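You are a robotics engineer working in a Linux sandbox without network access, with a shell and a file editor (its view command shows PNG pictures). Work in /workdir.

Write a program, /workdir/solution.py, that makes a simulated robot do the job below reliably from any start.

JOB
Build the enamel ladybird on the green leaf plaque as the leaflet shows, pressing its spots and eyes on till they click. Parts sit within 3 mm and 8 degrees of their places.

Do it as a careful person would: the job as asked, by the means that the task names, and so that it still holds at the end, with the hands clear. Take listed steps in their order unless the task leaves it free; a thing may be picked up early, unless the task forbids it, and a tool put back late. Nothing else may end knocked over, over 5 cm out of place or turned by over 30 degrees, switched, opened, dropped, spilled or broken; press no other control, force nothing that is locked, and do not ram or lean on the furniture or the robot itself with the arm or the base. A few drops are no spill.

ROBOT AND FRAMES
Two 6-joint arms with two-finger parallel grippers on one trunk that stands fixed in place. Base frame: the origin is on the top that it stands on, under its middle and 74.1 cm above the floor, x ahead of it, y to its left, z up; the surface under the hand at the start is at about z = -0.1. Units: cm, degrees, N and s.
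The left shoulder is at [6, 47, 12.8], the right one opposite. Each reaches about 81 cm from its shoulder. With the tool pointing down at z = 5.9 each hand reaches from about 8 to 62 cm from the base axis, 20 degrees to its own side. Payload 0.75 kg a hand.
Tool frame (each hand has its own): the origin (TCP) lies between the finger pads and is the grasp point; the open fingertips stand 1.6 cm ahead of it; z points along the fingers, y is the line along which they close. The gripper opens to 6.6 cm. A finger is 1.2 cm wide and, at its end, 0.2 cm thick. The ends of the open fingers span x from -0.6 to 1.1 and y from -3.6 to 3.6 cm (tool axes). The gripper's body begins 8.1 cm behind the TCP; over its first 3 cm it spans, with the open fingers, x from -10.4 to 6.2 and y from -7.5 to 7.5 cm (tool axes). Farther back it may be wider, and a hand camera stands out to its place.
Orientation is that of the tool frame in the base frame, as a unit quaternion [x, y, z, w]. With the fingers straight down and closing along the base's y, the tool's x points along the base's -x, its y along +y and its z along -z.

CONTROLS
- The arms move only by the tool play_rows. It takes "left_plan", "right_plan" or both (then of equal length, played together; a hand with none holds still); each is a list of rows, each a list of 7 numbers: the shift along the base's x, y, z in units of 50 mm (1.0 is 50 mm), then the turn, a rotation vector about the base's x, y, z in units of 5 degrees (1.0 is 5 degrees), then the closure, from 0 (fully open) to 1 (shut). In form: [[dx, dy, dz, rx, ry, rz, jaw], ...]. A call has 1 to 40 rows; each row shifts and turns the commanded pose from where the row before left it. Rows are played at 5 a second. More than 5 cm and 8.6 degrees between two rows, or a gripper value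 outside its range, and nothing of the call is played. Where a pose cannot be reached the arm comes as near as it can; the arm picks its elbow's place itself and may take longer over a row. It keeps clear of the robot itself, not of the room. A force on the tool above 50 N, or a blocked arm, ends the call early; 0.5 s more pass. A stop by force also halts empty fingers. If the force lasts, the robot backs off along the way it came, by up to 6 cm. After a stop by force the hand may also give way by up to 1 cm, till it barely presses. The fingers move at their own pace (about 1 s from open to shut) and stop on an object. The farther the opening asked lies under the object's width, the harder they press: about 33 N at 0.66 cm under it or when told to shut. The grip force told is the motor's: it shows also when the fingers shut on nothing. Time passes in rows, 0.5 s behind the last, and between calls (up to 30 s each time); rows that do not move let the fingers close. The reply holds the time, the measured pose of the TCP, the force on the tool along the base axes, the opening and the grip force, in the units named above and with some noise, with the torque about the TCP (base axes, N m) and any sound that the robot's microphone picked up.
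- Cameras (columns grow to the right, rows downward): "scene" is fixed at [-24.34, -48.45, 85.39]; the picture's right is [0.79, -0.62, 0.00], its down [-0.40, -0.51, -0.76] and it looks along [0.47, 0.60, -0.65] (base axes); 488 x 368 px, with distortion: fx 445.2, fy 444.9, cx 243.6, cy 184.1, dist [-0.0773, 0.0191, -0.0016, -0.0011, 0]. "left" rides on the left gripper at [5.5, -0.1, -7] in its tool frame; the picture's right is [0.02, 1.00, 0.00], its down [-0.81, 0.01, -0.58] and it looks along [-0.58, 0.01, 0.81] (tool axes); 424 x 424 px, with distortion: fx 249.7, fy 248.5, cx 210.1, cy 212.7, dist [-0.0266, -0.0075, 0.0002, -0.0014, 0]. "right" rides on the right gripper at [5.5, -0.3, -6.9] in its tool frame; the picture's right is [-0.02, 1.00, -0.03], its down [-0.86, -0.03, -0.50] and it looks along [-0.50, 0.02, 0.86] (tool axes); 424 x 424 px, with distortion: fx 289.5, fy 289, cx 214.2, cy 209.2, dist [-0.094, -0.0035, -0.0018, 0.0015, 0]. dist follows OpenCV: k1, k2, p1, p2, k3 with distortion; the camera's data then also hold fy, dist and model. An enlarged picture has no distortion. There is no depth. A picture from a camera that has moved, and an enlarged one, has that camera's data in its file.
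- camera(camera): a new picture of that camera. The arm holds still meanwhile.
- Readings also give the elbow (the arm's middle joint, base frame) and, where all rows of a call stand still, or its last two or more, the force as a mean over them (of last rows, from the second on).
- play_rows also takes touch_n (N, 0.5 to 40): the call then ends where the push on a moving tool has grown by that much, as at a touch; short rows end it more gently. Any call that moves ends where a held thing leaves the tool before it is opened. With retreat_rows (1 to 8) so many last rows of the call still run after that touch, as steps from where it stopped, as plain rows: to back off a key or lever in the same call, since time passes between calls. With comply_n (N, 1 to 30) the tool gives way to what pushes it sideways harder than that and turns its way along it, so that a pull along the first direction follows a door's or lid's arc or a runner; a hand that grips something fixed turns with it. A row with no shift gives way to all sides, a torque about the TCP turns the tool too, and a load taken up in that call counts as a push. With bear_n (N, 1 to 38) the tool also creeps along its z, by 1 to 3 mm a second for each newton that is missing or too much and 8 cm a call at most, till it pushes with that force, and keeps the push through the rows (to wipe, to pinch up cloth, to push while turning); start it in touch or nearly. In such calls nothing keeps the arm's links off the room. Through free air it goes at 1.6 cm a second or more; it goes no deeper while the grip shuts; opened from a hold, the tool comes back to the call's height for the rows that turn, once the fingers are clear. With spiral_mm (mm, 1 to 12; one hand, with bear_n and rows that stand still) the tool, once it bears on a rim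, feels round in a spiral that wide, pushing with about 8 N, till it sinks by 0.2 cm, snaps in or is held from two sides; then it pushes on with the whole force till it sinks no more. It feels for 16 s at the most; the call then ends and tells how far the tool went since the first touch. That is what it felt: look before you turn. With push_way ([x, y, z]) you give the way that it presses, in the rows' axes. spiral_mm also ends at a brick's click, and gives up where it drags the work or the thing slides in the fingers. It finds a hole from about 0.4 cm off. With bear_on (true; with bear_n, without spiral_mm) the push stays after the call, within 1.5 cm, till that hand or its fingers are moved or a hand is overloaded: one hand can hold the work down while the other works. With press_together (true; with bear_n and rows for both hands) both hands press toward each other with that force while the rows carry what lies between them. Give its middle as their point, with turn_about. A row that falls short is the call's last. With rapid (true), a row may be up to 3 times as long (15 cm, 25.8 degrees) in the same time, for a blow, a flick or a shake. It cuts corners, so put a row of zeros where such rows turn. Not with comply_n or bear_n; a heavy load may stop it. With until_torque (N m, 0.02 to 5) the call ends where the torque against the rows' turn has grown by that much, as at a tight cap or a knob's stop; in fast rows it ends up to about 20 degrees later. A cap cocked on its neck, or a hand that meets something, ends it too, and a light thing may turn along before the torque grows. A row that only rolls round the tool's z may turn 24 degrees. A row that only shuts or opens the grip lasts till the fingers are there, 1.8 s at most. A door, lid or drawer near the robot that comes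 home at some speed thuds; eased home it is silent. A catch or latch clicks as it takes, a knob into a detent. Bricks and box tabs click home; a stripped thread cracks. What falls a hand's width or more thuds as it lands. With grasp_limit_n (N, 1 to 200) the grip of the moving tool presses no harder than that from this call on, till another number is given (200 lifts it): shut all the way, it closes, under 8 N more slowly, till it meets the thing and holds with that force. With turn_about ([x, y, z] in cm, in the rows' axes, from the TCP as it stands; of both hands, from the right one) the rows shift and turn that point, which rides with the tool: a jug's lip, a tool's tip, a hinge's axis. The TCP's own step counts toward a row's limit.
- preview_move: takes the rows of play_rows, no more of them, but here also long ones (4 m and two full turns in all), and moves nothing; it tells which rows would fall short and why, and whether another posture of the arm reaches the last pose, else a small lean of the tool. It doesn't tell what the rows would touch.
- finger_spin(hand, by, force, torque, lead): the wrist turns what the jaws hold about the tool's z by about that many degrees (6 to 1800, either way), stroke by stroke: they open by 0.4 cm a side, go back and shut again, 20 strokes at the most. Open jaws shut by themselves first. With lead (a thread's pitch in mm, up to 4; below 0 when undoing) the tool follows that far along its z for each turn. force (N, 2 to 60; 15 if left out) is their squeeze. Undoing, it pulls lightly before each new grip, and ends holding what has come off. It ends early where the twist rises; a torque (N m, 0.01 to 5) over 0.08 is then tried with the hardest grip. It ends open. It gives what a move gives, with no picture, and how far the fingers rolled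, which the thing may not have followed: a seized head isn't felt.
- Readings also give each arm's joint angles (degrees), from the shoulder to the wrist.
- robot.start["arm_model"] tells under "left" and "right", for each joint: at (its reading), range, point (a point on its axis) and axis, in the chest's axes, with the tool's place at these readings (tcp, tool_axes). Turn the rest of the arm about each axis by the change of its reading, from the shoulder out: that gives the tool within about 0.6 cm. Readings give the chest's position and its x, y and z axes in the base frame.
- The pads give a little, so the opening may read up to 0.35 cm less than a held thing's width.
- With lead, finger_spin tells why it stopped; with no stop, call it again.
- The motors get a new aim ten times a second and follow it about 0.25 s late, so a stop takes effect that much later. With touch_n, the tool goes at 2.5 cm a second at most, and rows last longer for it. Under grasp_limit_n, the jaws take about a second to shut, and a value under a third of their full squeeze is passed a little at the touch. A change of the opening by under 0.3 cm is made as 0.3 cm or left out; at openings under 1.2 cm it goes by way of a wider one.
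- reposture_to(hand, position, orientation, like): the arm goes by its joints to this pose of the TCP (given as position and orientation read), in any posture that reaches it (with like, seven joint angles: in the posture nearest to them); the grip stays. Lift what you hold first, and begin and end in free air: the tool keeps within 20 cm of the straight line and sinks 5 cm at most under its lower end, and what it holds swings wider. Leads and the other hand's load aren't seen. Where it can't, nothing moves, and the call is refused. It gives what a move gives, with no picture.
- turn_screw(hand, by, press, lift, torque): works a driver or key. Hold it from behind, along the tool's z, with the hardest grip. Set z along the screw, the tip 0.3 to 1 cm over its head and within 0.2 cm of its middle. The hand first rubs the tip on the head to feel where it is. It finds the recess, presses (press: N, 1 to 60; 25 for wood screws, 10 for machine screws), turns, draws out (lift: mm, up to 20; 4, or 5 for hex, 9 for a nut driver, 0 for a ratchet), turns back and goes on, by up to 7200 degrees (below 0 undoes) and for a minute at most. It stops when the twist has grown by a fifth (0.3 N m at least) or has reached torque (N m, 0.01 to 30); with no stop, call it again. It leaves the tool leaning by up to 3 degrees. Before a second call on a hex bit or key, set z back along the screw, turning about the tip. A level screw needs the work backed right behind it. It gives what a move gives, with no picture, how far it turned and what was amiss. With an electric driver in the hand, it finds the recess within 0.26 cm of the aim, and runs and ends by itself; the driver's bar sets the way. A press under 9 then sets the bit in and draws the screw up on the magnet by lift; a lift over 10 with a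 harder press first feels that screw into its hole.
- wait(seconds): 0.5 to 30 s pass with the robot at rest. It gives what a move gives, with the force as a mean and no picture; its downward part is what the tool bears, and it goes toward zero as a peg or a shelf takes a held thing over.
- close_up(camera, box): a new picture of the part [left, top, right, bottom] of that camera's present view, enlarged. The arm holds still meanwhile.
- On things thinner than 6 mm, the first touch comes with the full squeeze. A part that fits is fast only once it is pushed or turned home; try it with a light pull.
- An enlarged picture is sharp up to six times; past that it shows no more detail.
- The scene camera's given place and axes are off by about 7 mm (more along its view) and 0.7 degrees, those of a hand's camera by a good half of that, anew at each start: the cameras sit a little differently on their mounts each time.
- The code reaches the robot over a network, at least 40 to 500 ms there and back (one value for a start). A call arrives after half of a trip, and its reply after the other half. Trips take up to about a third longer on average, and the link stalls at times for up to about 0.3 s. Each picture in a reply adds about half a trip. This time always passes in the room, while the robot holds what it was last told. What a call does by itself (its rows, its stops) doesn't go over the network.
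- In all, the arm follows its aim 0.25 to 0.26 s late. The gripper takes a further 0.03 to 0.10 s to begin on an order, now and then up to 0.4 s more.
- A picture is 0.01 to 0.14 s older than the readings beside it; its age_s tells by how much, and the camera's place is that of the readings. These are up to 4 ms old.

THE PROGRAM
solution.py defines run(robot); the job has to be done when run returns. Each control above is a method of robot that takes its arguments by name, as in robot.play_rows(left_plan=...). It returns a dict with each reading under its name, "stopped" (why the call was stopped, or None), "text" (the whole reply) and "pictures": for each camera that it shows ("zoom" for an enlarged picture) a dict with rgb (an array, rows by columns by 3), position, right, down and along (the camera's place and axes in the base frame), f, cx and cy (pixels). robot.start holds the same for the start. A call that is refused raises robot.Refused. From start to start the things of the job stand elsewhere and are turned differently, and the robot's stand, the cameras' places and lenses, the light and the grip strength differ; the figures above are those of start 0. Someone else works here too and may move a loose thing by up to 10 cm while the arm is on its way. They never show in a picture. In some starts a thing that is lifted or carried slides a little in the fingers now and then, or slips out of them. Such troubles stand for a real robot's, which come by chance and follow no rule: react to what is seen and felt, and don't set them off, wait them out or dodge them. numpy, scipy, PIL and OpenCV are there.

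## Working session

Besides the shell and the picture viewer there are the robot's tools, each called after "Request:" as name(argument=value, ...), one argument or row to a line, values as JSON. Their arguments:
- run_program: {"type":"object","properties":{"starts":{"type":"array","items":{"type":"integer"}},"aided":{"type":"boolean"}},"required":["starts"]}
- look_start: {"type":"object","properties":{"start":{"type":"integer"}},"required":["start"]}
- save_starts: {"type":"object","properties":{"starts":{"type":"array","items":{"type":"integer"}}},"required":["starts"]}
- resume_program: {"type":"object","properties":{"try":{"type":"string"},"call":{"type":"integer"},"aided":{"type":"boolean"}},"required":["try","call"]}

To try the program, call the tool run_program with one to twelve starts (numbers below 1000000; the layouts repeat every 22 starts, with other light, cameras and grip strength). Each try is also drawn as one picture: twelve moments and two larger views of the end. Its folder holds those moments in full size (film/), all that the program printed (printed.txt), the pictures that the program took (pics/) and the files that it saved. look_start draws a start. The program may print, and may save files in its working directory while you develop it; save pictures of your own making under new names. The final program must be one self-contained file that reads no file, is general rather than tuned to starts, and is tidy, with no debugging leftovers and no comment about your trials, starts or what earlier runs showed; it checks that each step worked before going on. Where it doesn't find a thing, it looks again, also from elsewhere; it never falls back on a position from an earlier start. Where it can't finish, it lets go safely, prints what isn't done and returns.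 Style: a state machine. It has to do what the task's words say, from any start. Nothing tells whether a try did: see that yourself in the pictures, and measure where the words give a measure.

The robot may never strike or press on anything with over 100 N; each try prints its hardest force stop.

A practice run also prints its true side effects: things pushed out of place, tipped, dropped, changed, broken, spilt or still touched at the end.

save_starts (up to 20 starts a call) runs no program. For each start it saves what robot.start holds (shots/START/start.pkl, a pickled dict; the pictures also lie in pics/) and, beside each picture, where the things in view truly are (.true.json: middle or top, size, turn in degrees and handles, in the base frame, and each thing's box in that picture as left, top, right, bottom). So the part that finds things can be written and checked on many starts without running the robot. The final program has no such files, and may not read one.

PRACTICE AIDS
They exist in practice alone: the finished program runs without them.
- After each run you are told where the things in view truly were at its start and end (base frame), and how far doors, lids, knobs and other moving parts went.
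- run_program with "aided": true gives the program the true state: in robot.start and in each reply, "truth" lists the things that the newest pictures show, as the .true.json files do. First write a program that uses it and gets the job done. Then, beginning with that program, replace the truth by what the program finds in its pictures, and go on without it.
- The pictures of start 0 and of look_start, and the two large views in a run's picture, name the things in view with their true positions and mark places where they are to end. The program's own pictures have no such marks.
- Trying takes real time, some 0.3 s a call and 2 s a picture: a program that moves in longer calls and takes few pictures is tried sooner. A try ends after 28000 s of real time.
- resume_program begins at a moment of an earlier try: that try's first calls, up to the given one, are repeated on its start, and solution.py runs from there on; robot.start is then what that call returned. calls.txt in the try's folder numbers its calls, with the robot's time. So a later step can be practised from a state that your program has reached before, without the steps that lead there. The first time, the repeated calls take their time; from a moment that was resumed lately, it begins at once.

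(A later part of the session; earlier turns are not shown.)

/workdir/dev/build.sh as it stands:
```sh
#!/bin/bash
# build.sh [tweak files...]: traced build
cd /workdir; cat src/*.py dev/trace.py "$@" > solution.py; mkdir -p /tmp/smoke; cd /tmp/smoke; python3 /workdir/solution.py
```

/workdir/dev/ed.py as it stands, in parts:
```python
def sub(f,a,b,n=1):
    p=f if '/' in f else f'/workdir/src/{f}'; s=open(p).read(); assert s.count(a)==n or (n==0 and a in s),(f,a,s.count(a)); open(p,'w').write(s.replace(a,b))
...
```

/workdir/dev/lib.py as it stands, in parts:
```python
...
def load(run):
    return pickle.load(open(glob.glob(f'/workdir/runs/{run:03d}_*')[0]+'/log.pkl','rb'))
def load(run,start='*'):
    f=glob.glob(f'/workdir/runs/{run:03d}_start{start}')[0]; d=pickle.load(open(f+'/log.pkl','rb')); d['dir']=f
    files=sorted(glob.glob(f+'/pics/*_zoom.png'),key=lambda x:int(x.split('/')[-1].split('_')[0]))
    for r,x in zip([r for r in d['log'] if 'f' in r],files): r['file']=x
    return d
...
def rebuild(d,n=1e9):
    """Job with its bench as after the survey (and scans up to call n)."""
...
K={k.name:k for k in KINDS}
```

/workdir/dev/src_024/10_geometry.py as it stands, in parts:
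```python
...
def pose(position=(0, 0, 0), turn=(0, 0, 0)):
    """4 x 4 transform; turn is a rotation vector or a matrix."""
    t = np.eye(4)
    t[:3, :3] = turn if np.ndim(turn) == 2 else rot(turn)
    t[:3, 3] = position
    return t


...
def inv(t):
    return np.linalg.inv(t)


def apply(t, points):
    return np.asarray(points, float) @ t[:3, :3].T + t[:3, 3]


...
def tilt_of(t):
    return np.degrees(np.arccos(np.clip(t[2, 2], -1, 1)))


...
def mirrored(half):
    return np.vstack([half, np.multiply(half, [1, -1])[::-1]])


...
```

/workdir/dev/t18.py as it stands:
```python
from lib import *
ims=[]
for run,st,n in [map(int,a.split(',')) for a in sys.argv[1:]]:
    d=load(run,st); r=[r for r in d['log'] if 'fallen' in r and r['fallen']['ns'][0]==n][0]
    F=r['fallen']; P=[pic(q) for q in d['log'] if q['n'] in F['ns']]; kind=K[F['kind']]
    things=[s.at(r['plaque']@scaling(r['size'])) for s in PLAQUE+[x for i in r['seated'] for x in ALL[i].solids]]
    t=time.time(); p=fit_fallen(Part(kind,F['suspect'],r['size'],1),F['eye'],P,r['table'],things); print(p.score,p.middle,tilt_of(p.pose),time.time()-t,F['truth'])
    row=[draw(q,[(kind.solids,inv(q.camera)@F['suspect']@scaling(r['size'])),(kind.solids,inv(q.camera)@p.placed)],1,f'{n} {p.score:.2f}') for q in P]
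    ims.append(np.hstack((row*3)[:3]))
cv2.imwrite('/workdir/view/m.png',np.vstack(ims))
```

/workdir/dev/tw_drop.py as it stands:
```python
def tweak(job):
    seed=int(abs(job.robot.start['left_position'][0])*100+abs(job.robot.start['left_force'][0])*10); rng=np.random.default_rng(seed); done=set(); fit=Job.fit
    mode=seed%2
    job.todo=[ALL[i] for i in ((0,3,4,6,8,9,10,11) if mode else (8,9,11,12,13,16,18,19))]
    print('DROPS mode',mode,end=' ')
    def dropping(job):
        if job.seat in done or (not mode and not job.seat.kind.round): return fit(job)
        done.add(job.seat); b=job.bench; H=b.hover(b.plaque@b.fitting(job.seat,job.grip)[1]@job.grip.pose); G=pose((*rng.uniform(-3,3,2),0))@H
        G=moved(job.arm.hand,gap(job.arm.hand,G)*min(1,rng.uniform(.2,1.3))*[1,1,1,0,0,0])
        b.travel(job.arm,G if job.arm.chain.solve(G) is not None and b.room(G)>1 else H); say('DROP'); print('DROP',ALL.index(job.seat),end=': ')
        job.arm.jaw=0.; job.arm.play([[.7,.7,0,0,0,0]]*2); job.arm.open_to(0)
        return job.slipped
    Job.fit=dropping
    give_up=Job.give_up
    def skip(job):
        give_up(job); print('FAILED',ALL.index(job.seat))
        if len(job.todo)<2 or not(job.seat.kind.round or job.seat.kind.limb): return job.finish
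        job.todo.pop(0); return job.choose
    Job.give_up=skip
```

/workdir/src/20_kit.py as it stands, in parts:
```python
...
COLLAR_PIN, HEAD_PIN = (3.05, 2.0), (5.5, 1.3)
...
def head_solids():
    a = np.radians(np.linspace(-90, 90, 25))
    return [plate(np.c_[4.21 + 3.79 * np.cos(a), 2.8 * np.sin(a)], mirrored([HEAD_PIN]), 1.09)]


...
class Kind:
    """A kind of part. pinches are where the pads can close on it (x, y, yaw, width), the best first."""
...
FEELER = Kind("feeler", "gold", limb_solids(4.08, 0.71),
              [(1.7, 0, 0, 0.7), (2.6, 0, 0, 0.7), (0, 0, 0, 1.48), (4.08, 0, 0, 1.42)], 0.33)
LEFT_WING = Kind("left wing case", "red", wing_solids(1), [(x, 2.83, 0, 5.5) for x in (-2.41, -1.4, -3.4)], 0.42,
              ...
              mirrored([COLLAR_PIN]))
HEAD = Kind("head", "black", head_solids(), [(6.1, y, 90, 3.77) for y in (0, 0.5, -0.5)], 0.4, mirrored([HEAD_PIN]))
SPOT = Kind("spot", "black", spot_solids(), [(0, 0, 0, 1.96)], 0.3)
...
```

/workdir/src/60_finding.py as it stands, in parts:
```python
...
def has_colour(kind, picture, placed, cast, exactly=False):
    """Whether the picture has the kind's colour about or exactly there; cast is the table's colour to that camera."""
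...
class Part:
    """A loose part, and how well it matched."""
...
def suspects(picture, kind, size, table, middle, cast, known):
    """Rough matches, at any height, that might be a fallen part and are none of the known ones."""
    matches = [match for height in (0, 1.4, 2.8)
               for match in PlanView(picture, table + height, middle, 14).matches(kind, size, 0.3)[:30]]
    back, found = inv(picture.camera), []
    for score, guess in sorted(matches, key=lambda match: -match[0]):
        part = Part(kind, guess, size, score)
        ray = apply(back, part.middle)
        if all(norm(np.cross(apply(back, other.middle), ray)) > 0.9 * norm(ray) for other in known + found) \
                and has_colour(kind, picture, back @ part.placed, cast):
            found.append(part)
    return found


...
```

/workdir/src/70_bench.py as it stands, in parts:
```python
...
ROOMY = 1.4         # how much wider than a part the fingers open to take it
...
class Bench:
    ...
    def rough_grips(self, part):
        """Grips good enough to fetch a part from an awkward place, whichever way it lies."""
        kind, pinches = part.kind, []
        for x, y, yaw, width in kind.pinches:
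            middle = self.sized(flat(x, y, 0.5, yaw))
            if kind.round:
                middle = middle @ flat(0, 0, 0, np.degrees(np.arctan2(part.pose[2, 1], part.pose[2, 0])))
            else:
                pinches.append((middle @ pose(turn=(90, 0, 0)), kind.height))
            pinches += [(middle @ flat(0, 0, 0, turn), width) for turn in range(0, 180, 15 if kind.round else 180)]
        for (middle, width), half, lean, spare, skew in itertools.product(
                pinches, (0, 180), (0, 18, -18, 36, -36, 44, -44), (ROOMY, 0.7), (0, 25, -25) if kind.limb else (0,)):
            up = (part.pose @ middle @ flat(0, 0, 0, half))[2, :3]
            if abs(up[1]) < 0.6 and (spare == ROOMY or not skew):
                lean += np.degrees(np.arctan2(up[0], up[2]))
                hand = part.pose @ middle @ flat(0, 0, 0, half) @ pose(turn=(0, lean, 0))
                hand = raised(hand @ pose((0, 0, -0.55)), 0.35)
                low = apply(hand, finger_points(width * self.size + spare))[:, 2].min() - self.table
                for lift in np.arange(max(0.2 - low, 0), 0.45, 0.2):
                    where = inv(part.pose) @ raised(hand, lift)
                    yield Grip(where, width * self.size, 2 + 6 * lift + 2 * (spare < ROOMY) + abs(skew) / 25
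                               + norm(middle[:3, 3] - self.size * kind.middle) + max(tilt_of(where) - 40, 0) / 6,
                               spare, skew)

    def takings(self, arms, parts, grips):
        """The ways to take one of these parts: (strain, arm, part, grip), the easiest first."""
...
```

View /workdir/view/m.png

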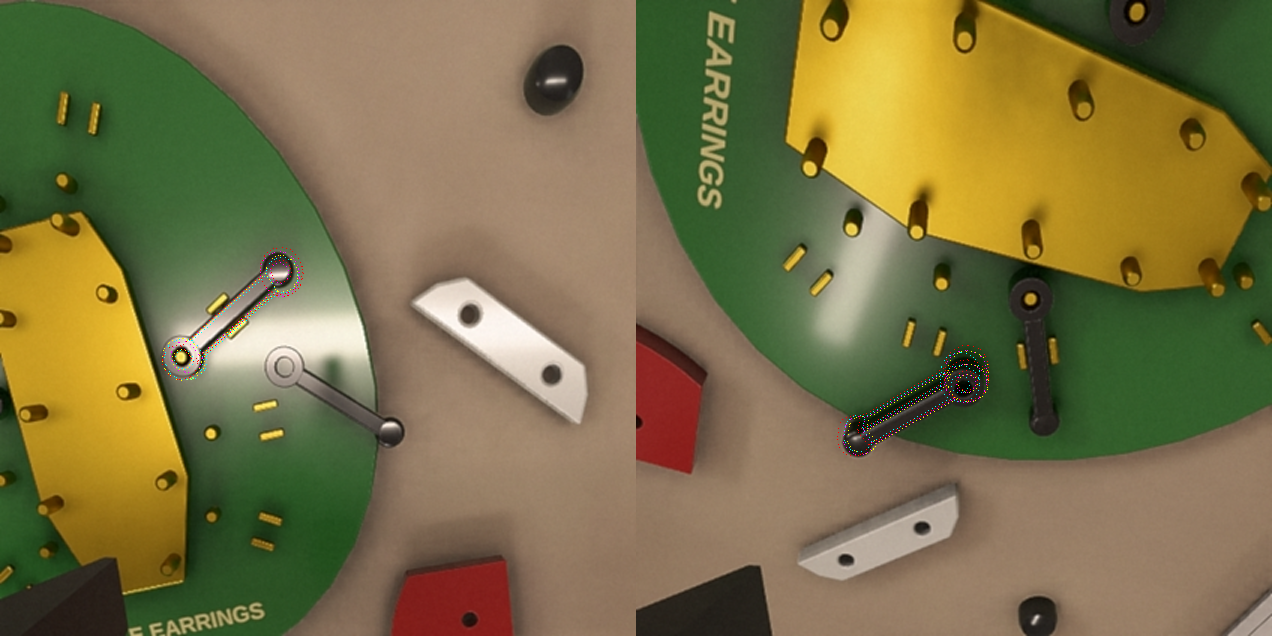

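```bash
cd /workdir/dev && cat > /tmp/e3.py <<'EOF'
from ed import *
sub('60_finding.py','''                and has_colour(kind, picture, back @ part.placed, cast):
            found.append(part)''','''                and (score > 0.72 or has_colour(kind, picture, back @ part.placed, cast)):
            found.append(part)''')
sub('20_kit.py','''HEAD = Kind("head", "black", head_solids(), [(6.1, y, 90, 3.77) for y in (0, 0.5, -0.5)], 0.4, mirrored([HEAD_PIN]))''',
'''HEAD = Kind("head", "black", head_solids(), [(6.1, y, 90, 3.77) for y in (0, 0.5, -0.5)] + [(4.6, 0, 0, 5.58)], 0.4,
            mirrored([HEAD_PIN]))''')
sub('20_kit.py','(0, 0, 0, 1.48), (4.08, 0, 0, 1.42)]','(0, 0, 0, 1.48), (4.08, 0, 0, 1.42), (2.03, 0, 90, 5.53)]')
sub('70_bench.py','''            else:
                pinches.append(''','''            elif yaw == kind.pinches[0][2]:
                pinches.append(''')
sub('70_bench.py','''                pinches, (0, 180), (0, 18, -18, 36, -36, 44, -44), (ROOMY, 0.7), (0, 25, -25) if kind.limb else (0,)):''','''                pinches, (0, 180), (0, 18, -18, 36, -36, 44, -44), (ROOMY, 0.7, 0.3), (0, 25, -25)[:1 + 2 * kind.limb]):''')
sub('70_bench.py','2 + 6 * lift + 2 * (spare < ROOMY) + abs(skew) / 25','6 * lift + 2.8 / spare + abs(skew) / 25')
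EOF
PYTHONPATH=. python3 /tmp/e3.py; cat > t20.py <<'EOF'
from lib import *
for run,st,n,kn in [(24,135,1556,'head'),(24,137,880,'feeler'),(24,143,1306,'feeler')]:
    d=load(run,st); r=[r for r in d['log'] if 'fallen' in r and r['n']<=n][-1]; job=rebuild(d,r['n']); b=job.bench
    part=Part(K[kn],r['fallen']['result'],b.size,1); b.loose.append(part); print(st,kn,part.middle,tilt_of(part.pose),apply(inv(b.placed),part.middle))
    t=time.time(); W=list(itertools.islice(b.takings(b.arms,[part],b.rough_grips),4))
    for s,a,p,g in W: print('  ',round(s,1),a.side,g.pose[:3,3],round(g.width,1),round(g.opening,1),round(tilt_of(g.pose)))
    print(time.time()-t)
EOF
python3 t20.py
```

```text
135 head [37.688 12.296  1.148] 5.635627349077425 [4.103 0.119 1.393]
0.32147908210754395
137 feeler [37.534 25.437  0.225] 0.30638267272055125 [ 1.26  12.071  0.249]
   2.7 left [2.053 0.    0.423] 5.6 6.6 0
   2.7 left [2.053 0.    0.423] 5.6 6.6 0
   3.9 left [ 2.052 -0.     0.623] 5.6 6.6 0
   3.9 left [ 2.052 -0.     0.623] 5.6 6.6 0
0.43701910972595215
143 feeler [46.84  15.459  1.371] 47.445608502564546 [ 7.329 -0.002  2.126]
   7.4 left [2.288 0.012 0.518] 5.9 6.6 46
   7.5 left [2.239 0.151 0.383] 5.9 6.6 46
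   7.5 left [2.288 0.012 0.518] 5.9 6.6 46
   7.6 left [2.239 0.151 0.383] 5.9 6.6 46
0.3625614643096924
```

```bash
cd /workdir/dev && python3 t18.py 24,135,1549; grep -A12 '^\[1542\]' ../runs/024_start135/trace.txt | cut -c1-200 | head -20
```

```text
0.7758620689655172 [37.493 12.028  1.084] 5.572820382284142 3.8314261436462402 []
[1542] 1731s lost (11, 'head')
[1542] 1731s find_fallen (11, 'head')
  #1549 fallen 0.72 0.72 [37.69 12.3   1.15] tilt 6 truth [] 1s
[1554] 1752s choose (11, 'head')
[1554] 1753s search (11, 'head')
   2 ['eye 24,50 0.92', 'eye 55,-11 0.92', 'feeler 43,40 0.90', 'leg 39,41 0.79', 'leg 39,46 0.77', 'leg 14,12 0.82', 'spot 17,44 0.92', 'spot 29,44 0.97', 'spot 26,36 0.94', 'spot 43,-3 0.92', 'spot 
[1588] 1822s choose (11, 'head')
[1588] 1822s search (11, 'head')
   2 ['eye 24,50 0.92', 'eye 55,-11 0.92', 'feeler 43,40 0.90', 'leg 39,41 0.79', 'leg 39,46 0.77', 'leg 14,12 0.82', 'spot 17,44 0.92', 'spot 29,44 0.97', 'spot 26,36 0.94', 'spot 43,-3 0.92', 'spot 
[1620] 1869s choose (11, 'head')
[1620] 1869s search (11, 'head')
   2 ['eye 24,50 0.92', 'eye 55,-11 0.92', 'feeler 43,40 0.90', 'leg 39,41 0.79', 'leg 39,46 0.77', 'leg 14,12 0.82', 'spot 17,44 0.92', 'spot 29,44 0.97', 'spot 26,36 0.94', 'spot 43,-3 0.92', 'spot 
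[1652] 1915s choose (11, 'head')
[1652] 1915s search (11, 'head')
```

View /workdir/view/m.png

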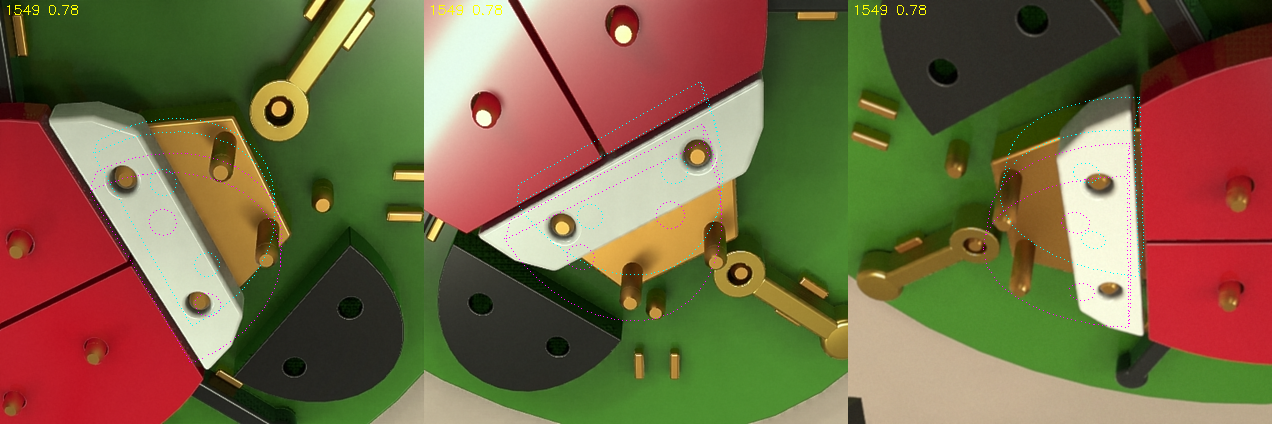

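```bash
cd /workdir && dev/build.sh dev/tw_drop.py
```

```text
(no output)
```

Request:
run_program(
  starts=[133,135,136,137,138,143,100,101,102,103],
  aided=true,
)

```text
start 133: the program ran to its end; ended at 2615 s after 1392 calls; force stops 0; side effects: none; picture: runs/025_start133/film.png
truly, at the start (base frame, cm): leaf plaque middle [36.3, 17.1, 1.1], turned -95.0 degrees; ladybird leg middle [39.1, 54.2, -0.3], turned -9.0 degrees; ladybird leg middle [34.6, 48.6, -0.3], turned -3.0 degrees; ladybird leg middle [39.8, 40.0, -0.3], turned -5.0 degrees; ladybird leg middle [51.8, 48.6, -0.3], turned 19.0 degrees; ladybird leg middle [45.5, 46.7, -0.3], turned -41.0 degrees; ladybird leg middle [47.6, 41.0, -0.3], turned -6.0 degrees; ladybird feeler middle [39.4, 33.8, -0.3], turned 21.0 degrees; ladybird feeler middle [49.4, 35.2, -0.3], turned -16.0 degrees; right wing case middle [30.3, -3.1, -0.3], turned 95.0 degrees; left wing case middle [29.4, -13.5, -0.3], turned 88.0 degrees; ladybird collar middle [42.3, -5.3, -0.3], turned -64.0 degrees; ladybird head middle [40.8, -16.1, -0.3], turned -65.0 degrees; ladybird spot middle [23.9, 54.6, -0.1], turned 68.0 degrees; ladybird spot middle [25.6, 46.1, -0.1], turned 54.0 degrees; ladybird spot middle [49.8, -13.5, -0.1], turned 99.0 degrees
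truly, at the end (base frame, cm): leaf plaque middle [36.3, 17.1, 1.1], turned -95.0 degrees; ladybird leg middle [39.1, 54.2, -0.3], turned -9.0 degrees; ladybird leg middle [34.6, 48.6, -0.3], turned -3.0 degrees; ladybird leg middle [39.8, 40.0, -0.3], turned -5.0 degrees; ladybird leg middle [51.8, 48.6, -0.3], turned 19.0 degrees; ladybird leg middle [45.5, 46.7, -0.3], turned -41.0 degrees; ladybird leg middle [47.6, 41.0, -0.3], turned -6.0 degrees; ladybird feeler middle [39.4, 33.8, -0.3], turned 21.0 degrees; ladybird feeler middle [49.4, 35.2, -0.3], turned -16.0 degrees; right wing case middle [32.2, 14.5, 1.8], turned -95.0 degrees; left wing case middle [32.7, 20.3, 1.8], turned -95.0 degrees; ladybird collar middle [42.3, -5.3, -0.3], turned -64.0 degrees; ladybird head middle [42.7, 16.5, 1.8], turned -95.0 degrees; ladybird spot middle [36.0, 19.1, 3.1], turned 2.0 degrees; ladybird spot middle [32.4, 19.9, 3.1], turned 26.0 degrees; ladybird spot middle [32.0, 14.9, 3.1], turned -54.0 degrees
DROPS mode 0 DROP 12: 446 slipped 12; 447 lost 12; 447 find_fallen 12; 480 relocate 12; 485 find_fallen 12; 533 find_fallen 12; DROP 13: 646 slipped 13; 647 lost 13; 647 find_fallen 13; 698 find_fallen 13; 762 press_top 13; 820 find_fallen 16; DROP 16: 895 slipped 16; 896 lost 16; 896 find_fallen 16; 940 find_fallen 16; 997 press_top 16; DROP 18: 1045 slipped 18; 1046 lost 18; 1046 find_fallen 18; 1086 find_fallen 18; 1154 press_top 18; DROP 19: 1243 slipped 19; 1244 lost 19; 1244 find_fallen 19; 1287 search 19; 1321 search 19; 1354 search 19; 1390 search 19; 1390 give_up 19; FAILED 19
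Not done: 1 x eye still to be fitted.
2041s real

start 135: the program ran to its end; ended at 2297 s after 1278 calls; force stops 0; side effects: none; picture: runs/025_start135/film.png
truly, at the start (base frame, cm): leaf plaque middle [34.8, 13.9, 1.5], turned -119.0 degrees; ladybird leg middle [39.2, 46.0, 0.3], turned -39.0 degrees; ladybird leg middle [39.7, 41.0, 0.3], turned 10.0 degrees; ladybird leg middle [34.2, 36.6, 0.3], turned -40.0 degrees; ladybird leg middle [37.4, 30.7, 0.3], turned -14.0 degrees; ladybird leg middle [45.6, 35.4, 0.3], turned 1.0 degrees; ladybird feeler middle [45.3, 47.7, 0.3], turned -1.0 degrees; ladybird feeler middle [57.0, 44.7, 0.3], turned 0.0 degrees; right wing case middle [25.5, -4.9, 0.3], turned -104.0 degrees; left wing case middle [24.4, -14.8, 0.3], turned -104.0 degrees; ladybird collar middle [38.6, -15.6, 0.3], turned 87.0 degrees; ladybird head middle [37.6, -5.1, 0.3], turned 98.0 degrees; ladybird spot middle [50.2, 2.1, 0.5], turned 111.0 degrees; ladybird spot middle [18.0, 43.9, 0.5], turned 47.0 degrees; ladybird spot middle [57.9, -20.5, 0.5], turned 91.0 degrees; ladybird spot middle [26.9, 36.2, 0.5], turned 116.0 degrees
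truly, at the end (base frame, cm): leaf plaque middle [34.6, 14.0, 1.5], turned -119.0 degrees; ladybird leg middle [39.2, 46.0, 0.3], turned -39.0 degrees; ladybird leg middle [39.7, 41.0, 0.3], turned 10.0 degrees; ladybird leg middle [38.7, 18.3, 1.1], turned 33.0 degrees; ladybird leg middle [29.3, 9.5, 1.1], turned -119.0 degrees; ladybird leg middle [33.0, 8.2, 1.1], turned -91.0 degrees; ladybird feeler middle [43.1, 11.8, 1.1], turned -1.0 degrees; ladybird feeler middle [57.0, 44.7, 0.3], turned 0.0 degrees; right wing case middle [30.2, 13.3, 2.2], turned -118.0 degrees; left wing case middle [32.9, 18.0, 2.2], turned -120.0 degrees; ladybird collar middle [37.2, 12.5, 2.2], turned 60.0 degrees; ladybird head middle [39.7, 11.1, 2.2], turned -119.0 degrees; ladybird spot middle [50.2, 2.1, 0.5], turned 111.0 degrees; ladybird spot middle [18.0, 43.9, 0.5], turned 47.0 degrees; ladybird spot middle [57.9, -20.5, 0.5], turned 91.0 degrees; ladybird spot middle [26.9, 36.2, 0.5], turned 116.0 degrees
DROPS mode 1 DROP 0: 184 slipped 0; 185 lost 0; 185 find_fallen 0; DROP 3: 311 slipped 3; 312 lost 3; 312 find_fallen 3; DROP 4: 440 slipped 4; 441 lost 4; 441 find_fallen 4; DROP 6: 568 slipped 6; 569 lost 6; 569 find_fallen 6; DROP 8: 732 slipped 8; 733 lost 8; 733 find_fallen 8; DROP 9: 861 slipped 9; 862 lost 9; 862 find_fallen 9; DROP 10: 997 slipped 10; 998 lost 10; 998 find_fallen 10; 1044 find_fallen 10; DROP 11: 1157 slipped 11; 1158 lost 11; 1158 find_fallen 11; 1726s real

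start 136: the program ran to its end; ended at 2029 s after 1164 calls; force stops 0; side effects: none; picture: runs/025_start136/film.png
truly, at the start (base frame, cm): leaf plaque middle [29.2, 19.1, 0.8], turned -78.0 degrees; ladybird leg middle [26.7, 55.2, -0.5], turned 3.0 degrees; ladybird leg middle [28.7, 49.7, -0.5], turned 25.0 degrees; ladybird leg middle [27.0, 42.0, -0.5], turned -23.0 degrees; ladybird leg middle [40.8, 54.5, -0.5], turned -7.0 degrees; ladybird leg middle [39.1, 50.5, -0.5], turned 18.0 degrees; ladybird leg middle [39.5, 44.0, -0.5], turned -10.0 degrees; ladybird feeler middle [32.0, -10.8, -0.5], turned -66.0 degrees; ladybird feeler middle [39.8, 40.8, -0.5], turned -2.0 degrees; right wing case middle [22.2, -10.6, -0.4], turned -76.0 degrees; left wing case middle [16.8, 4.3, -0.4], turned -80.0 degrees; ladybird collar middle [30.8, 3.1, -0.4], turned -123.0 degrees; ladybird head middle [30.8, 36.5, -0.4], turned -19.0 degrees; ladybird spot middle [21.2, 54.3, -0.3], turned 88.0 degrees; ladybird spot middle [22.6, 39.8, -0.3], turned 73.0 degrees; ladybird spot middle [49.7, -11.5, -0.3], turned 65.0 degrees
truly, at the end (base frame, cm): leaf plaque middle [29.2, 19.1, 0.8], turned -78.0 degrees; ladybird leg middle [26.7, 55.2, -0.5], turned 3.0 degrees; ladybird leg middle [28.1, 12.3, 0.4], turned -76.0 degrees; ladybird leg middle [31.8, 13.7, 0.4], turned -50.0 degrees; ladybird leg middle [29.3, 25.1, 0.4], turned 75.0 degrees; ladybird leg middle [39.1, 50.5, -0.5], turned 18.0 degrees; ladybird leg middle [39.5, 44.0, -0.5], turned -10.0 degrees; ladybird feeler middle [37.0, 23.0, 0.4], turned 41.0 degrees; ladybird feeler middle [39.8, 40.8, -0.5], turned -2.0 degrees; right wing case middle [26.4, 15.7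, 1.5], turned -78.0 degrees; left wing case middle [25.2, 21.0, 1.5], turned -77.0 degrees; ladybird collar middle [32.1, 19.7, 1.5], turned -78.0 degrees; ladybird head middle [34.9, 20.3, 1.5], turned -78.0 degrees; ladybird spot middle [21.2, 54.3, -0.3], turned 88.0 degrees; ladybird spot middle [22.6, 39.8, -0.3], turned 73.0 degrees; ladybird spot middle [49.7, -11.5, -0.3], turned 65.0 degrees
DROPS mode 1 DROP 0: 183 slipped 0; 184 lost 0; 184 find_fallen 0; DROP 3: 268 slipped 3; 269 lost 3; 269 find_fallen 3; DROP 4: 424 slipped 4; 425 lost 4; 425 find_fallen 4; DROP 6: 562 slipped 6; 563 lost 6; 563 find_fallen 6; DROP 8: 681 slipped 8; 682 lost 8; 682 find_fallen 8; DROP 9: 811 slipped 9; 812 lost 9; 812 find_fallen 9; DROP 10: 897 slipped 10; 898 lost 10; 898 find_fallen 10; DROP 11: 975 slipped 11; 976 lost 11; 976 find_fallen 11; STOP 1062 stopped in row 17 (left hand): the held thing left the tool; the commanded pose is now the measured one
1063 slipped 11; 1064 lost 11; 1064 find_fallen 11; 1523s real

start 137: the program ran to its end; ended at 2134 s after 1270 calls; force stops 0; side effects: none; picture: runs/025_start137/film.png
truly, at the start (base frame, cm): leaf plaque middle [36.9, 13.0, 1.8], turned -86.0 degrees; ladybird leg middle [34.8, 44.4, 0.5], turned -1.0 degrees; ladybird leg middle [33.5, 38.8, 0.5], turned -8.0 degrees; ladybird leg middle [34.6, 34.4, 0.5], turned 20.0 degrees; ladybird leg middle [48.8, 46.8, 0.5], turned -35.0 degrees; ladybird leg middle [43.9, 42.5, 0.5], turned 8.0 degrees; ladybird leg middle [47.1, 35.3, 0.5], turned -7.0 degrees; ladybird feeler middle [36.2, 27.9, 0.5], turned -7.0 degrees; ladybird feeler middle [47.8, 30.0, 0.5], turned 27.0 degrees; right wing case middle [28.0, -9.4, 0.5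], turned -101.0 degrees; left wing case middle [24.7, -18.2, 0.5], turned -68.0 degrees; ladybird collar middle [44.6, -8.4, 0.5], turned -49.0 degrees; ladybird head middle [42.3, -25.0, 0.5], turned -125.0 degrees; ladybird spot middle [45.3, -2.7, 0.7], turned 79.0 degrees; ladybird spot middle [10.9, 24.4, 0.7], turned 105.0 degrees; ladybird spot middle [24.1, 33.5, 0.7], turned 95.0 degrees
truly, at the end (base frame, cm): leaf plaque middle [36.9, 13.1, 1.8], turned -86.0 degrees; ladybird leg middle [38.8, 7.1, 1.4], turned -58.0 degrees; ladybird leg middle [13.4, 12.9, 0.6], turned 29.0 degrees; ladybird leg middle [38.0, 19.3, 1.4], turned 66.0 degrees; ladybird leg middle [48.8, 46.8, 0.5], turned -35.0 degrees; ladybird leg middle [34.7, 6.1, 1.4], turned -86.0 degrees; ladybird leg middle [47.1, 35.3, 0.5], turned -7.0 degrees; ladybird feeler middle [45.7, 16.0, 1.4], turned 31.0 degrees; ladybird feeler middle [47.8, 30.0, 0.5], turned 27.0 degrees; right wing case middle [33.4, 10.0, 2.5], turned -86.0 degrees; left wing case middle [33.1, 15.7, 2.5], turned -86.0 degrees; ladybird collar middle [40.0, 13.2, 2.5], turned 93.0 degrees; ladybird head middle [40.6, 7.7, 2.9], turned 11.0 degrees; ladybird spot middle [45.3, -2.7, 0.7], turned 79.0 degrees; ladybird spot middle [11.8, 31.2, 0.7], turned 83.0 degrees; ladybird spot middle [10.9, 24.4, 0.7], turned 105.0 degrees
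DROPS mode 1 DROP 0: 174 slipped 0; 175 lost 0; 175 find_fallen 0; DROP 3: 284 slipped 3; 285 lost 3; 285 find_fallen 3; 329 find_fallen 3; 411 find_fallen 4; DROP 4: 452 slipped 4; 453 lost 4; 453 find_fallen 4; DROP 6: 537 slipped 6; 538 lost 6; 538 find_fallen 6; STOP 660 stopped in row 8 (right hand): the held thing left the tool; the commanded pose is now the measured one
661 lost 8; 661 find_fallen 8; STOP 732 stopped in row 6 (left hand): the held thing left the tool; the commanded pose is now the measured one
732 lost 8; 734 find_fallen 8; DROP 8: 772 slipped 8; 773 lost 8; 773 find_fallen 8; DROP 9: 908 slipped 9; 909 lost 9; 909 find_fallen 9; DROP 10: 1037 slipped 10; 1038 lost 10; 1038 find_fallen 10; DROP 11: 1159 slipped 11; 1160 lost 11; 1160 find_fallen 11; 1172 search 11; 1205 search 11; 1236 search 11; 1268 search 11; 1268 give_up 11; FAILED 11
Not done: 1 x head still to be fitted.
1564s real

start 138: the program ran to its end; ended at 3342 s after 1897 calls; force stops 0; side effects: none; picture: runs/025_start138/film.png
truly, at the start (base frame, cm): leaf plaque middle [26.7, 13.7, 1.2], turned -87.0 degrees; ladybird leg middle [20.5, 45.7, -0.1], turned -21.0 degrees; ladybird leg middle [22.2, 41.4, -0.1], turned 12.0 degrees; ladybird leg middle [24.9, 38.3, -0.1], turned -7.0 degrees; ladybird leg middle [31.3, 47.9, -0.1], turned -6.0 degrees; ladybird leg middle [37.7, 43.9, -0.1], turned 20.0 degrees; ladybird leg middle [37.9, 38.5, -0.1], turned 10.0 degrees; ladybird feeler middle [30.8, 28.9, -0.1], turned 4.0 degrees; ladybird feeler middle [34.8, 33.8, -0.1], turned -2.0 degrees; right wing case middle [13.9, -4.0, -0.1], turned -65.0 degrees; left wing case middle [22.1, -15.1, -0.1], turned -87.0 degrees; ladybird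 collar middle [36.5, -6.4, -0.1], turned -99.0 degrees; ladybird head middle [32.5, -19.3, -0.1], turned -120.0 degrees; ladybird spot middle [46.8, -10.2, 0.1], turned 108.0 degrees; ladybird spot middle [36.4, -15.2, 0.1], turned 105.0 degrees; ladybird spot middle [8.9, 31.3, 0.1], turned 65.0 degrees
truly, at the end (base frame, cm): leaf plaque middle [26.7, 13.7, 1.2], turned -87.0 degrees; ladybird leg middle [20.5, 45.7, -0.1], turned -21.0 degrees; ladybird leg middle [28.4, 7.9, 0.8], turned -59.0 degrees; ladybird leg middle [24.9, 38.3, -0.1], turned -7.0 degrees; ladybird leg middle [31.3, 47.9, -0.1], turned -6.0 degrees; ladybird leg middle [36.0, 39.5, 0.0], turned -43.0 degrees; ladybird leg middle [27.8, 19.8, 0.8], turned 65.0 degrees; ladybird feeler middle [35.2, 16.5, 0.8], turned 31.0 degrees; ladybird feeler middle [34.8, 33.7, -0.1], turned -4.0 degrees; right wing case middle [23.3, 10.8, 1.8], turned -87.0 degrees; left wing case middle [23.0, 16.3, 1.8], turned -87.0 degrees; ladybird collar middle [29.7, 13.9, 1.8], turned -86.0 degrees; ladybird head middle [32.3, 20.6, 0.8], turned 156.0 degrees; ladybird spot middle [46.8, -10.2, 0.1], turned 108.0 degrees; ladybird spot middle [36.4, -15.2, 0.1], turned 105.0 degrees; ladybird spot middle [8.9, 31.3, 0.1], turned 65.0 degrees
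DROPS mode 1 DROP 0: 185 slipped 0; 186 lost 0; 186 find_fallen 0; DROP 3: 270 slipped 3; 271 lost 3; 271 find_fallen 3; 392 find_fallen 4; 433 find_fallen 4; 474 find_fallen 4; 520 find_fallen 4; 564 find_fallen 4; 602 find_fallen 4; 647 find_fallen 4; 692 find_fallen 4; 740 find_fallen 4; 793 find_fallen 4; 838 find_fallen 4; 882 find_fallen 4; 922 find_fallen 4; 966 find_fallen 4; 1008 find_fallen 4; DROP 4: 1044 slipped 4; 1045 lost 4; 1045 find_fallen 4; 1087 find_fallen 4; 1133 find_fallen 4; 1181 find_fallen 4; 1227 find_fallen 4; 1239 give_up 4; FAILED 4
DROP 6: 1270 slipped 6; 1271 lost 6; 1271 find_fallen 6; DROP 8: 1444 slipped 8; 1445 lost 8; 1445 find_fallen 8; DROP 9: 1532 slipped 9; 1533 lost 9; 1533 find_fallen 9; DROP 10: 1656 slipped 10; 1657 lost 10; 1657 find_fallen 10; DROP 11: 1786 slipped 11; 1787 lost 11; 1787 find_fallen 11; 1798 search 11; 1832 search 11; 1863 search 11; 1895 search 11; 1895 give_up 11; FAILED 11
Not done: 1 x head still to be fitted.
2341s real

start 143: the program ran to its end; ended at 2693 s after 1414 calls; force stops 0; side effects: none; picture: runs/025_start143/film.png
truly, at the start (base frame, cm): leaf plaque middle [39.0, 14.3, 1.2], turned -81.0 degrees; ladybird leg middle [31.9, 46.7, -0.2], turned 15.0 degrees; ladybird leg middle [39.1, 31.3, -0.2], turned -15.0 degrees; ladybird leg middle [33.8, 38.5, -0.2], turned -19.0 degrees; ladybird leg middle [56.1, 49.7, -0.2], turned -40.0 degrees; ladybird leg middle [49.0, 43.3, -0.2], turned 5.0 degrees; ladybird leg middle [31.9, 29.2, -0.2], turned 171.0 degrees; ladybird feeler middle [35.2, 42.2, -0.2], turned -178.0 degrees; ladybird feeler middle [43.8, 33.7, -0.2], turned -6.0 degrees; right wing case middle [32.9, -17.2, -0.2], turned -88.0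 degrees; left wing case middle [30.6, -4.7, -0.2], turned -67.0 degrees; ladybird collar middle [41.8, -7.0, -0.2], turned -89.0 degrees; ladybird head middle [44.1, -16.7, -0.2], turned -88.0 degrees; ladybird spot middle [28.8, 50.0, 0.0], turned 36.0 degrees; ladybird spot middle [26.1, 41.1, 0.0], turned 91.0 degrees; ladybird spot middle [59.8, -12.9, 0.0], turned 71.0 degrees
truly, at the end (base frame, cm): leaf plaque middle [39.0, 14.3, 1.2], turned -81.0 degrees; ladybird leg middle [31.9, 46.7, -0.2], turned 15.0 degrees; ladybird leg middle [41.6, 8.3, 0.7], turned -53.0 degrees; ladybird leg middle [39.6, 20.9, 0.7], turned 70.0 degrees; ladybird leg middle [37.5, 6.8, 0.7], turned -81.0 degrees; ladybird leg middle [49.0, 43.3, -0.2], turned 5.0 degrees; ladybird leg middle [31.9, 29.2, -0.2], turned 171.0 degrees; ladybird feeler middle [47.9, 18.1, 0.7], turned 36.0 degrees; ladybird feeler middle [43.8, 33.7, -0.2], turned -6.0 degrees; right wing case middle [35.8, 10.7, 1.9], turned -81.0 degrees; left wing case middle [34.8, 16.7, 1.9], turned -80.0 degrees; ladybird collar middle [42.3, 14.8, 1.9], turned -81.0 degrees; ladybird head middle [45.4, 15.3, 1.9], turned -81.0 degrees; ladybird spot middle [28.8, 50.0, 0.0], turned 36.0 degrees; ladybird spot middle [26.1, 41.1, 0.0], turned 91.0 degrees; ladybird spot middle [49.4, -8.5, 0.0], turned 70.0 degrees
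DROPS mode 1 DROP 0: 174 slipped 0; 175 lost 0; 175 find_fallen 0; DROP 3: 263 slipped 3; 264 lost 3; 264 find_fallen 3; DROP 4: 523 slipped 4; 524 lost 4; 524 find_fallen 4; DROP 6: 656 slipped 6; 657 lost 6; 657 find_fallen 6; 695 find_fallen 6; 735 relocate 6; 739 find_fallen 6; DROP 8: 897 slipped 8; 898 lost 8; 898 find_fallen 8; DROP 9: 1039 slipped 9; 1040 lost 9; 1040 find_fallen 9; DROP 10: 1175 slipped 10; 1176 lost 10; 1176 find_fallen 10; DROP 11: 1314 slipped 11; 1315 lost 11; 1315 find_fallen 11; 1898s real

start 100: the program ran to its end; ended at 3718 s after 1854 calls; force stops 0; side effects: none; picture: runs/025_start100/film.png
truly, at the start (base frame, cm): leaf plaque middle [33.1, 20.4, 1.0], turned -93.0 degrees; ladybird leg middle [40.0, 51.2, -0.3], turned 12.0 degrees; ladybird leg middle [31.6, 46.6, -0.3], turned 4.0 degrees; ladybird leg middle [29.8, 40.4, -0.3], turned 15.0 degrees; ladybird leg middle [55.4, 37.9, -0.3], turned 17.0 degrees; ladybird leg middle [44.9, 46.7, -0.3], turned 14.0 degrees; ladybird leg middle [41.4, 39.6, -0.3], turned -16.0 degrees; ladybird feeler middle [28.5, 34.6, -0.3], turned -12.0 degrees; ladybird feeler middle [43.5, 33.4, -0.3], turned -14.0 degrees; right wing case middle [18.2, -14.9, -0.3], turned -122.0 degrees; left wing case middle [21.4, 0.5, -0.3], turned -110.0 degrees; ladybird collar middle [35.0, -6.5, -0.3], turned -82.0 degrees; ladybird head middle [33.6, -16.5, -0.3], turned -66.0 degrees; ladybird spot middle [33.6, 53.2, -0.1], turned 107.0 degrees; ladybird spot middle [55.7, -15.5, -0.1], turned 136.0 degrees; ladybird spot middle [14.9, 33.3, -0.1], turned 78.0 degrees
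truly, at the end (base frame, cm): leaf plaque middle [32.6, 20.4, 1.0], turned -93.0 degrees; ladybird leg middle [34.4, 26.4, 0.6], turned 59.0 degrees; ladybird leg middle [31.6, 46.6, -0.3], turned 4.0 degrees; ladybird leg middle [33.8, 14.2, 0.6], turned -65.0 degrees; ladybird leg middle [55.4, 37.9, -0.3], turned 17.0 degrees; ladybird leg middle [44.9, 46.7, -0.3], turned 14.0 degrees; ladybird leg middle [13.2, 11.7, -0.1], turned 42.0 degrees; ladybird feeler middle [28.5, 34.6, -0.3], turned -12.0 degrees; ladybird feeler middle [41.6, 22.3, 0.6], turned 26.0 degrees; right wing case middle [28.8, 17.7, 1.7], turned -92.0 degrees; left wing case middle [29.0, 23.4, 1.7], turned -93.0 degrees; ladybird collar middle [35.7, 20.3, 1.7], turned -93.0 degrees; ladybird head middle [38.8, 20.1, 1.7], turned 87.0 degrees; ladybird spot middle [33.6, 53.2, -0.1], turned 107.0 degrees; ladybird spot middle [55.7, -15.5, -0.1], turned 136.0 degrees; ladybird spot middle [14.9, 33.3, -0.1], turned 78.0 degrees
DROPS mode 1 DROP 0: 176 slipped 0; 177 lost 0; 177 find_fallen 0; DROP 3: 252 slipped 3; 253 lost 3; 253 find_fallen 3; DROP 4: 371 slipped 4; 372 lost 4; 372 find_fallen 4; 421 find_fallen 4; 462 find_fallen 4; 505 find_fallen 4; 554 find_fallen 4; 596 find_fallen 4; 644 find_fallen 4; 688 find_fallen 4; 725 find_fallen 4; 773 find_fallen 4; 810 find_fallen 4; 854 find_fallen 4; 899 find_fallen 4; 943 find_fallen 4; 992 find_fallen 4; 1031 find_fallen 4; 1079 find_fallen 4; 1119 find_fallen 4; 1170 find_fallen 4; 1217 find_fallen 4; 1230 give_up 4; FAILED 4
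DROP 6: 1253 slipped 6; 1254 lost 6; 1254 find_fallen 6; DROP 8: 1366 slipped 8; 1367 lost 8; 1367 find_fallen 8; DROP 9: 1524 slipped 9; 1525 lost 9; 1525 find_fallen 9; DROP 10: 1649 slipped 10; 1650 lost 10; 1650 find_fallen 10; DROP 11: 1777 slipped 11; 1778 lost 11; 1778 find_fallen 11; 2532s real

start 101: the program ran to its end; ended at 1793 s after 1166 calls; force stops 0; side effects: none; picture: runs/025_start101/film.png
truly, at the start (base frame, cm): leaf plaque middle [33.6, 16.1, 1.7], turned -67.0 degrees; ladybird leg middle [42.9, 48.8, 0.4], turned -23.0 degrees; ladybird leg middle [34.6, 40.5, 0.4], turned 11.0 degrees; ladybird leg middle [39.2, 35.6, 0.4], turned -1.0 degrees; ladybird leg middle [47.4, 28.3, 0.4], turned -177.0 degrees; ladybird leg middle [54.1, 38.8, 0.4], turned -17.0 degrees; ladybird leg middle [48.0, 32.7, 0.4], turned -12.0 degrees; ladybird feeler middle [39.6, 31.8, 0.4], turned 0.0 degrees; ladybird feeler middle [49.6, 48.4, 0.4], turned 150.0 degrees; right wing case middle [33.0, -17.9, 0.4], turned -52.0 degrees; left wing case middle [32.3, -4.6, 0.4], turned -69.0 degrees; ladybird collar middle [44.3, -18.5, 0.4], turned -89.0 degrees; ladybird head middle [41.7, -8.6, 0.4], turned -93.0 degrees; ladybird spot middle [18.5, 36.0, 0.6], turned 141.0 degrees; ladybird spot middle [17.1, 30.2, 0.6], turned 127.0 degrees; ladybird spot middle [26.9, 40.6, 0.6], turned 112.0 degrees
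truly, at the end (base frame, cm): leaf plaque middle [33.6, 16.1, 1.7], turned -67.0 degrees; ladybird leg middle [42.9, 48.8, 0.4], turned -23.0 degrees; ladybird leg middle [34.6, 40.5, 0.4], turned 11.0 degrees; ladybird leg middle [39.2, 35.6, 0.4], turned -1.0 degrees; ladybird leg middle [47.4, 28.3, 0.4], turned -177.0 degrees; ladybird leg middle [54.1, 38.8, 0.4], turned -17.0 degrees; ladybird leg middle [48.0, 32.7, 0.4], turned -12.0 degrees; ladybird feeler middle [39.6, 31.8, 0.4], turned 0.0 degrees; ladybird feeler middle [49.6, 48.4, 0.4], turned 150.0 degrees; right wing case middle [31.3, 12.2, 2.4], turned -67.0 degrees; left wing case middle [29.2, 17.3, 2.4], turned -67.0 degrees; ladybird collar middle [44.3, -18.5, 0.4], turned -89.0 degrees; ladybird head middle [39.1, 18.5, 2.4], turned -68.0 degrees; ladybird spot middle [29.1, 16.8, 3.6], turned 103.0 degrees; ladybird spot middle [30.9, 12.5, 3.6], turned 152.0 degrees; ladybird spot middle [32.5, 17.7, 3.6], turned 73.0 degrees
DROPS mode 0 DROP 12: 463 slipped 12; 464 lost 12; 464 find_fallen 12; DROP 13: 577 slipped 13; 578 lost 13; 578 find_fallen 13; DROP 16: 745 slipped 16; 746 lost 16; 746 find_fallen 16; 792 find_fallen 16; DROP 18: 922 slipped 18; 923 lost 18; 923 find_fallen 18; DROP 19: 1063 slipped 19; 1064 lost 19; 1064 find_fallen 19; 1501s real

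start 102: the program ran to its end; ended at 1989 s after 1212 calls; force stops 0; side effects: none; picture: runs/025_start102/film.png
truly, at the start (base frame, cm): leaf plaque middle [33.9, 13.6, 1.7], turned -94.0 degrees; ladybird leg middle [28.8, 48.0, 0.3], turned 19.0 degrees; ladybird leg middle [29.3, 42.8, 0.3], turned -13.0 degrees; ladybird leg middle [28.3, 37.0, 0.3], turned 8.0 degrees; ladybird leg middle [44.0, 49.7, 0.3], turned -15.0 degrees; ladybird leg middle [37.3, 47.4, 0.3], turned -14.0 degrees; ladybird leg middle [37.3, 42.4, 0.3], turned -12.0 degrees; ladybird feeler middle [31.6, 31.4, 0.3], turned -2.0 degrees; ladybird feeler middle [48.0, 31.1, 0.3], turned -49.0 degrees; right wing case middle [34.6, -16.2, 0.4], turned -53.0 degrees; left wing case middle [27.3, -2.2, 0.4], turned -96.0 degrees; ladybird collar middle [43.0, -9.5, 0.4], turned -88.0 degrees; ladybird head middle [37.2, -5.4, 0.4], turned -82.0 degrees; ladybird spot middle [12.4, 33.2, 0.5], turned 54.0 degrees; ladybird spot middle [21.6, 33.6, 0.5], turned 132.0 degrees; ladybird spot middle [15.6, 30.0, 0.5], turned 147.0 degrees
truly, at the end (base frame, cm): leaf plaque middle [27.9, 16.8, 1.7], turned -94.0 degrees; ladybird leg middle [28.8, 48.0, 0.3], turned 19.0 degrees; ladybird leg middle [29.3, 42.8, 0.3], turned -13.0 degrees; ladybird leg middle [28.3, 37.0, 0.3], turned 8.0 degrees; ladybird leg middle [44.0, 49.7, 0.3], turned -15.0 degrees; ladybird leg middle [37.3, 47.4, 0.3], turned -14.0 degrees; ladybird leg middle [37.3, 42.4, 0.3], turned -12.0 degrees; ladybird feeler middle [31.6, 31.4, 0.3], turned -2.0 degrees; ladybird feeler middle [48.0, 31.1, 0.3], turned -49.0 degrees; right wing case middle [24.0, 14.2, 2.4], turned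 -94.0 degrees; left wing case middle [24.4, 19.8, 2.4], turned -94.0 degrees; ladybird collar middle [43.0, -9.5, 0.4], turned -88.0 degrees; ladybird head middle [34.0, 16.3, 2.4], turned -94.0 degrees; ladybird spot middle [24.1, 19.5, 3.6], turned 48.0 degrees; ladybird spot middle [27.6, 18.7, 3.6], turned 108.0 degrees; ladybird spot middle [39.1, 30.6, 0.5], turned 26.0 degrees
DROPS mode 0 156 search 8; 204 relocate 8; 276 follow_plaque 8; DROP 12: 529 slipped 12; 530 lost 12; 530 find_fallen 12; DROP 13: 606 slipped 13; 607 lost 13; 607 find_fallen 13; 650 find_fallen 13; DROP 16: 777 slipped 16; 778 lost 16; 778 find_fallen 16; 819 find_fallen 16; DROP 18: 912 slipped 18; 913 lost 18; 913 find_fallen 18; DROP 19: 1065 slipped 19; 1066 lost 19; 1066 find_fallen 19; 1109 find_fallen 19; 1625s real

start 103: the program ran to its end; ended at 1906 s after 1257 calls; force stops 0; side effects: none; picture: runs/025_start103/film.png
truly, at the start (base frame, cm): leaf plaque middle [36.1, 10.6, 1.8], turned -90.0 degrees; ladybird leg middle [36.8, 46.2, 0.4], turned -6.0 degrees; ladybird leg middle [35.0, 42.4, 0.4], turned 18.0 degrees; ladybird leg middle [35.3, 33.8, 0.4], turned -36.0 degrees; ladybird leg middle [37.9, 27.7, 0.4], turned 21.0 degrees; ladybird leg middle [52.1, 36.0, 0.4], turned -22.0 degrees; ladybird leg middle [49.8, 32.6, 0.4], turned -1.0 degrees; ladybird feeler middle [56.8, 41.4, 0.4], turned -6.0 degrees; ladybird feeler middle [48.7, 26.5, 0.4], turned 0.0 degrees; right wing case middle [26.0, -17.3, 0.4], turned -93.0 degrees; left wing case middle [30.9, -7.3, 0.4], turned -115.0 degrees; ladybird collar middle [43.2, -9.4, 0.4], turned -100.0 degrees; ladybird head middle [37.2, -17.8, 0.4], turned -103.0 degrees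; ladybird spot middle [16.6, 36.9, 0.6], turned 67.0 degrees; ladybird spot middle [27.9, 42.6, 0.6], turned 70.0 degrees; ladybird spot middle [20.5, 35.7, 0.6], turned 90.0 degrees
truly, at the end (base frame, cm): leaf plaque middle [36.0, 10.7, 1.8], turned -90.0 degrees; ladybird leg middle [36.8, 46.2, 0.4], turned -6.0 degrees; ladybird leg middle [35.0, 42.4, 0.4], turned 18.0 degrees; ladybird leg middle [35.3, 33.8, 0.4], turned -36.0 degrees; ladybird leg middle [37.9, 27.7, 0.4], turned 21.0 degrees; ladybird leg middle [52.1, 36.0, 0.4], turned -22.0 degrees; ladybird leg middle [49.8, 32.6, 0.4], turned -1.0 degrees; ladybird feeler middle [56.8, 41.4, 0.4], turned -6.0 degrees; ladybird feeler middle [48.7, 26.5, 0.4], turned 0.0 degrees; right wing case middle [32.2, 7.7, 2.5], turned -90.0 degrees; left wing case middle [32.2, 13.7, 2.5], turned -89.0 degrees; ladybird collar middle [43.2, -9.4, 0.4], turned -100.0 degrees; ladybird head middle [42.5, 10.8, 2.5], turned -89.0 degrees; ladybird spot middle [42.2, 41.8, 0.9], turned -1.0 degrees; ladybird spot middle [35.6, 12.7, 3.9], turned 42.0 degrees; ladybird spot middle [31.9, 8.1, 3.9], turned 90.0 degrees
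DROPS mode 0 346 find_fallen 9; DROP 12: 491 slipped 12; 492 lost 12; 492 find_fallen 12; DROP 13: 669 slipped 13; 670 lost 13; 670 find_fallen 13; DROP 16: 802 slipped 16; 803 lost 16; 803 find_fallen 16; 843 find_fallen 16; DROP 18: 962 slipped 18; 963 lost 18; 963 find_fallen 18; DROP 19: 1140 slipped 19; 1141 lost 19; 1141 find_fallen 19; 1564s real
```

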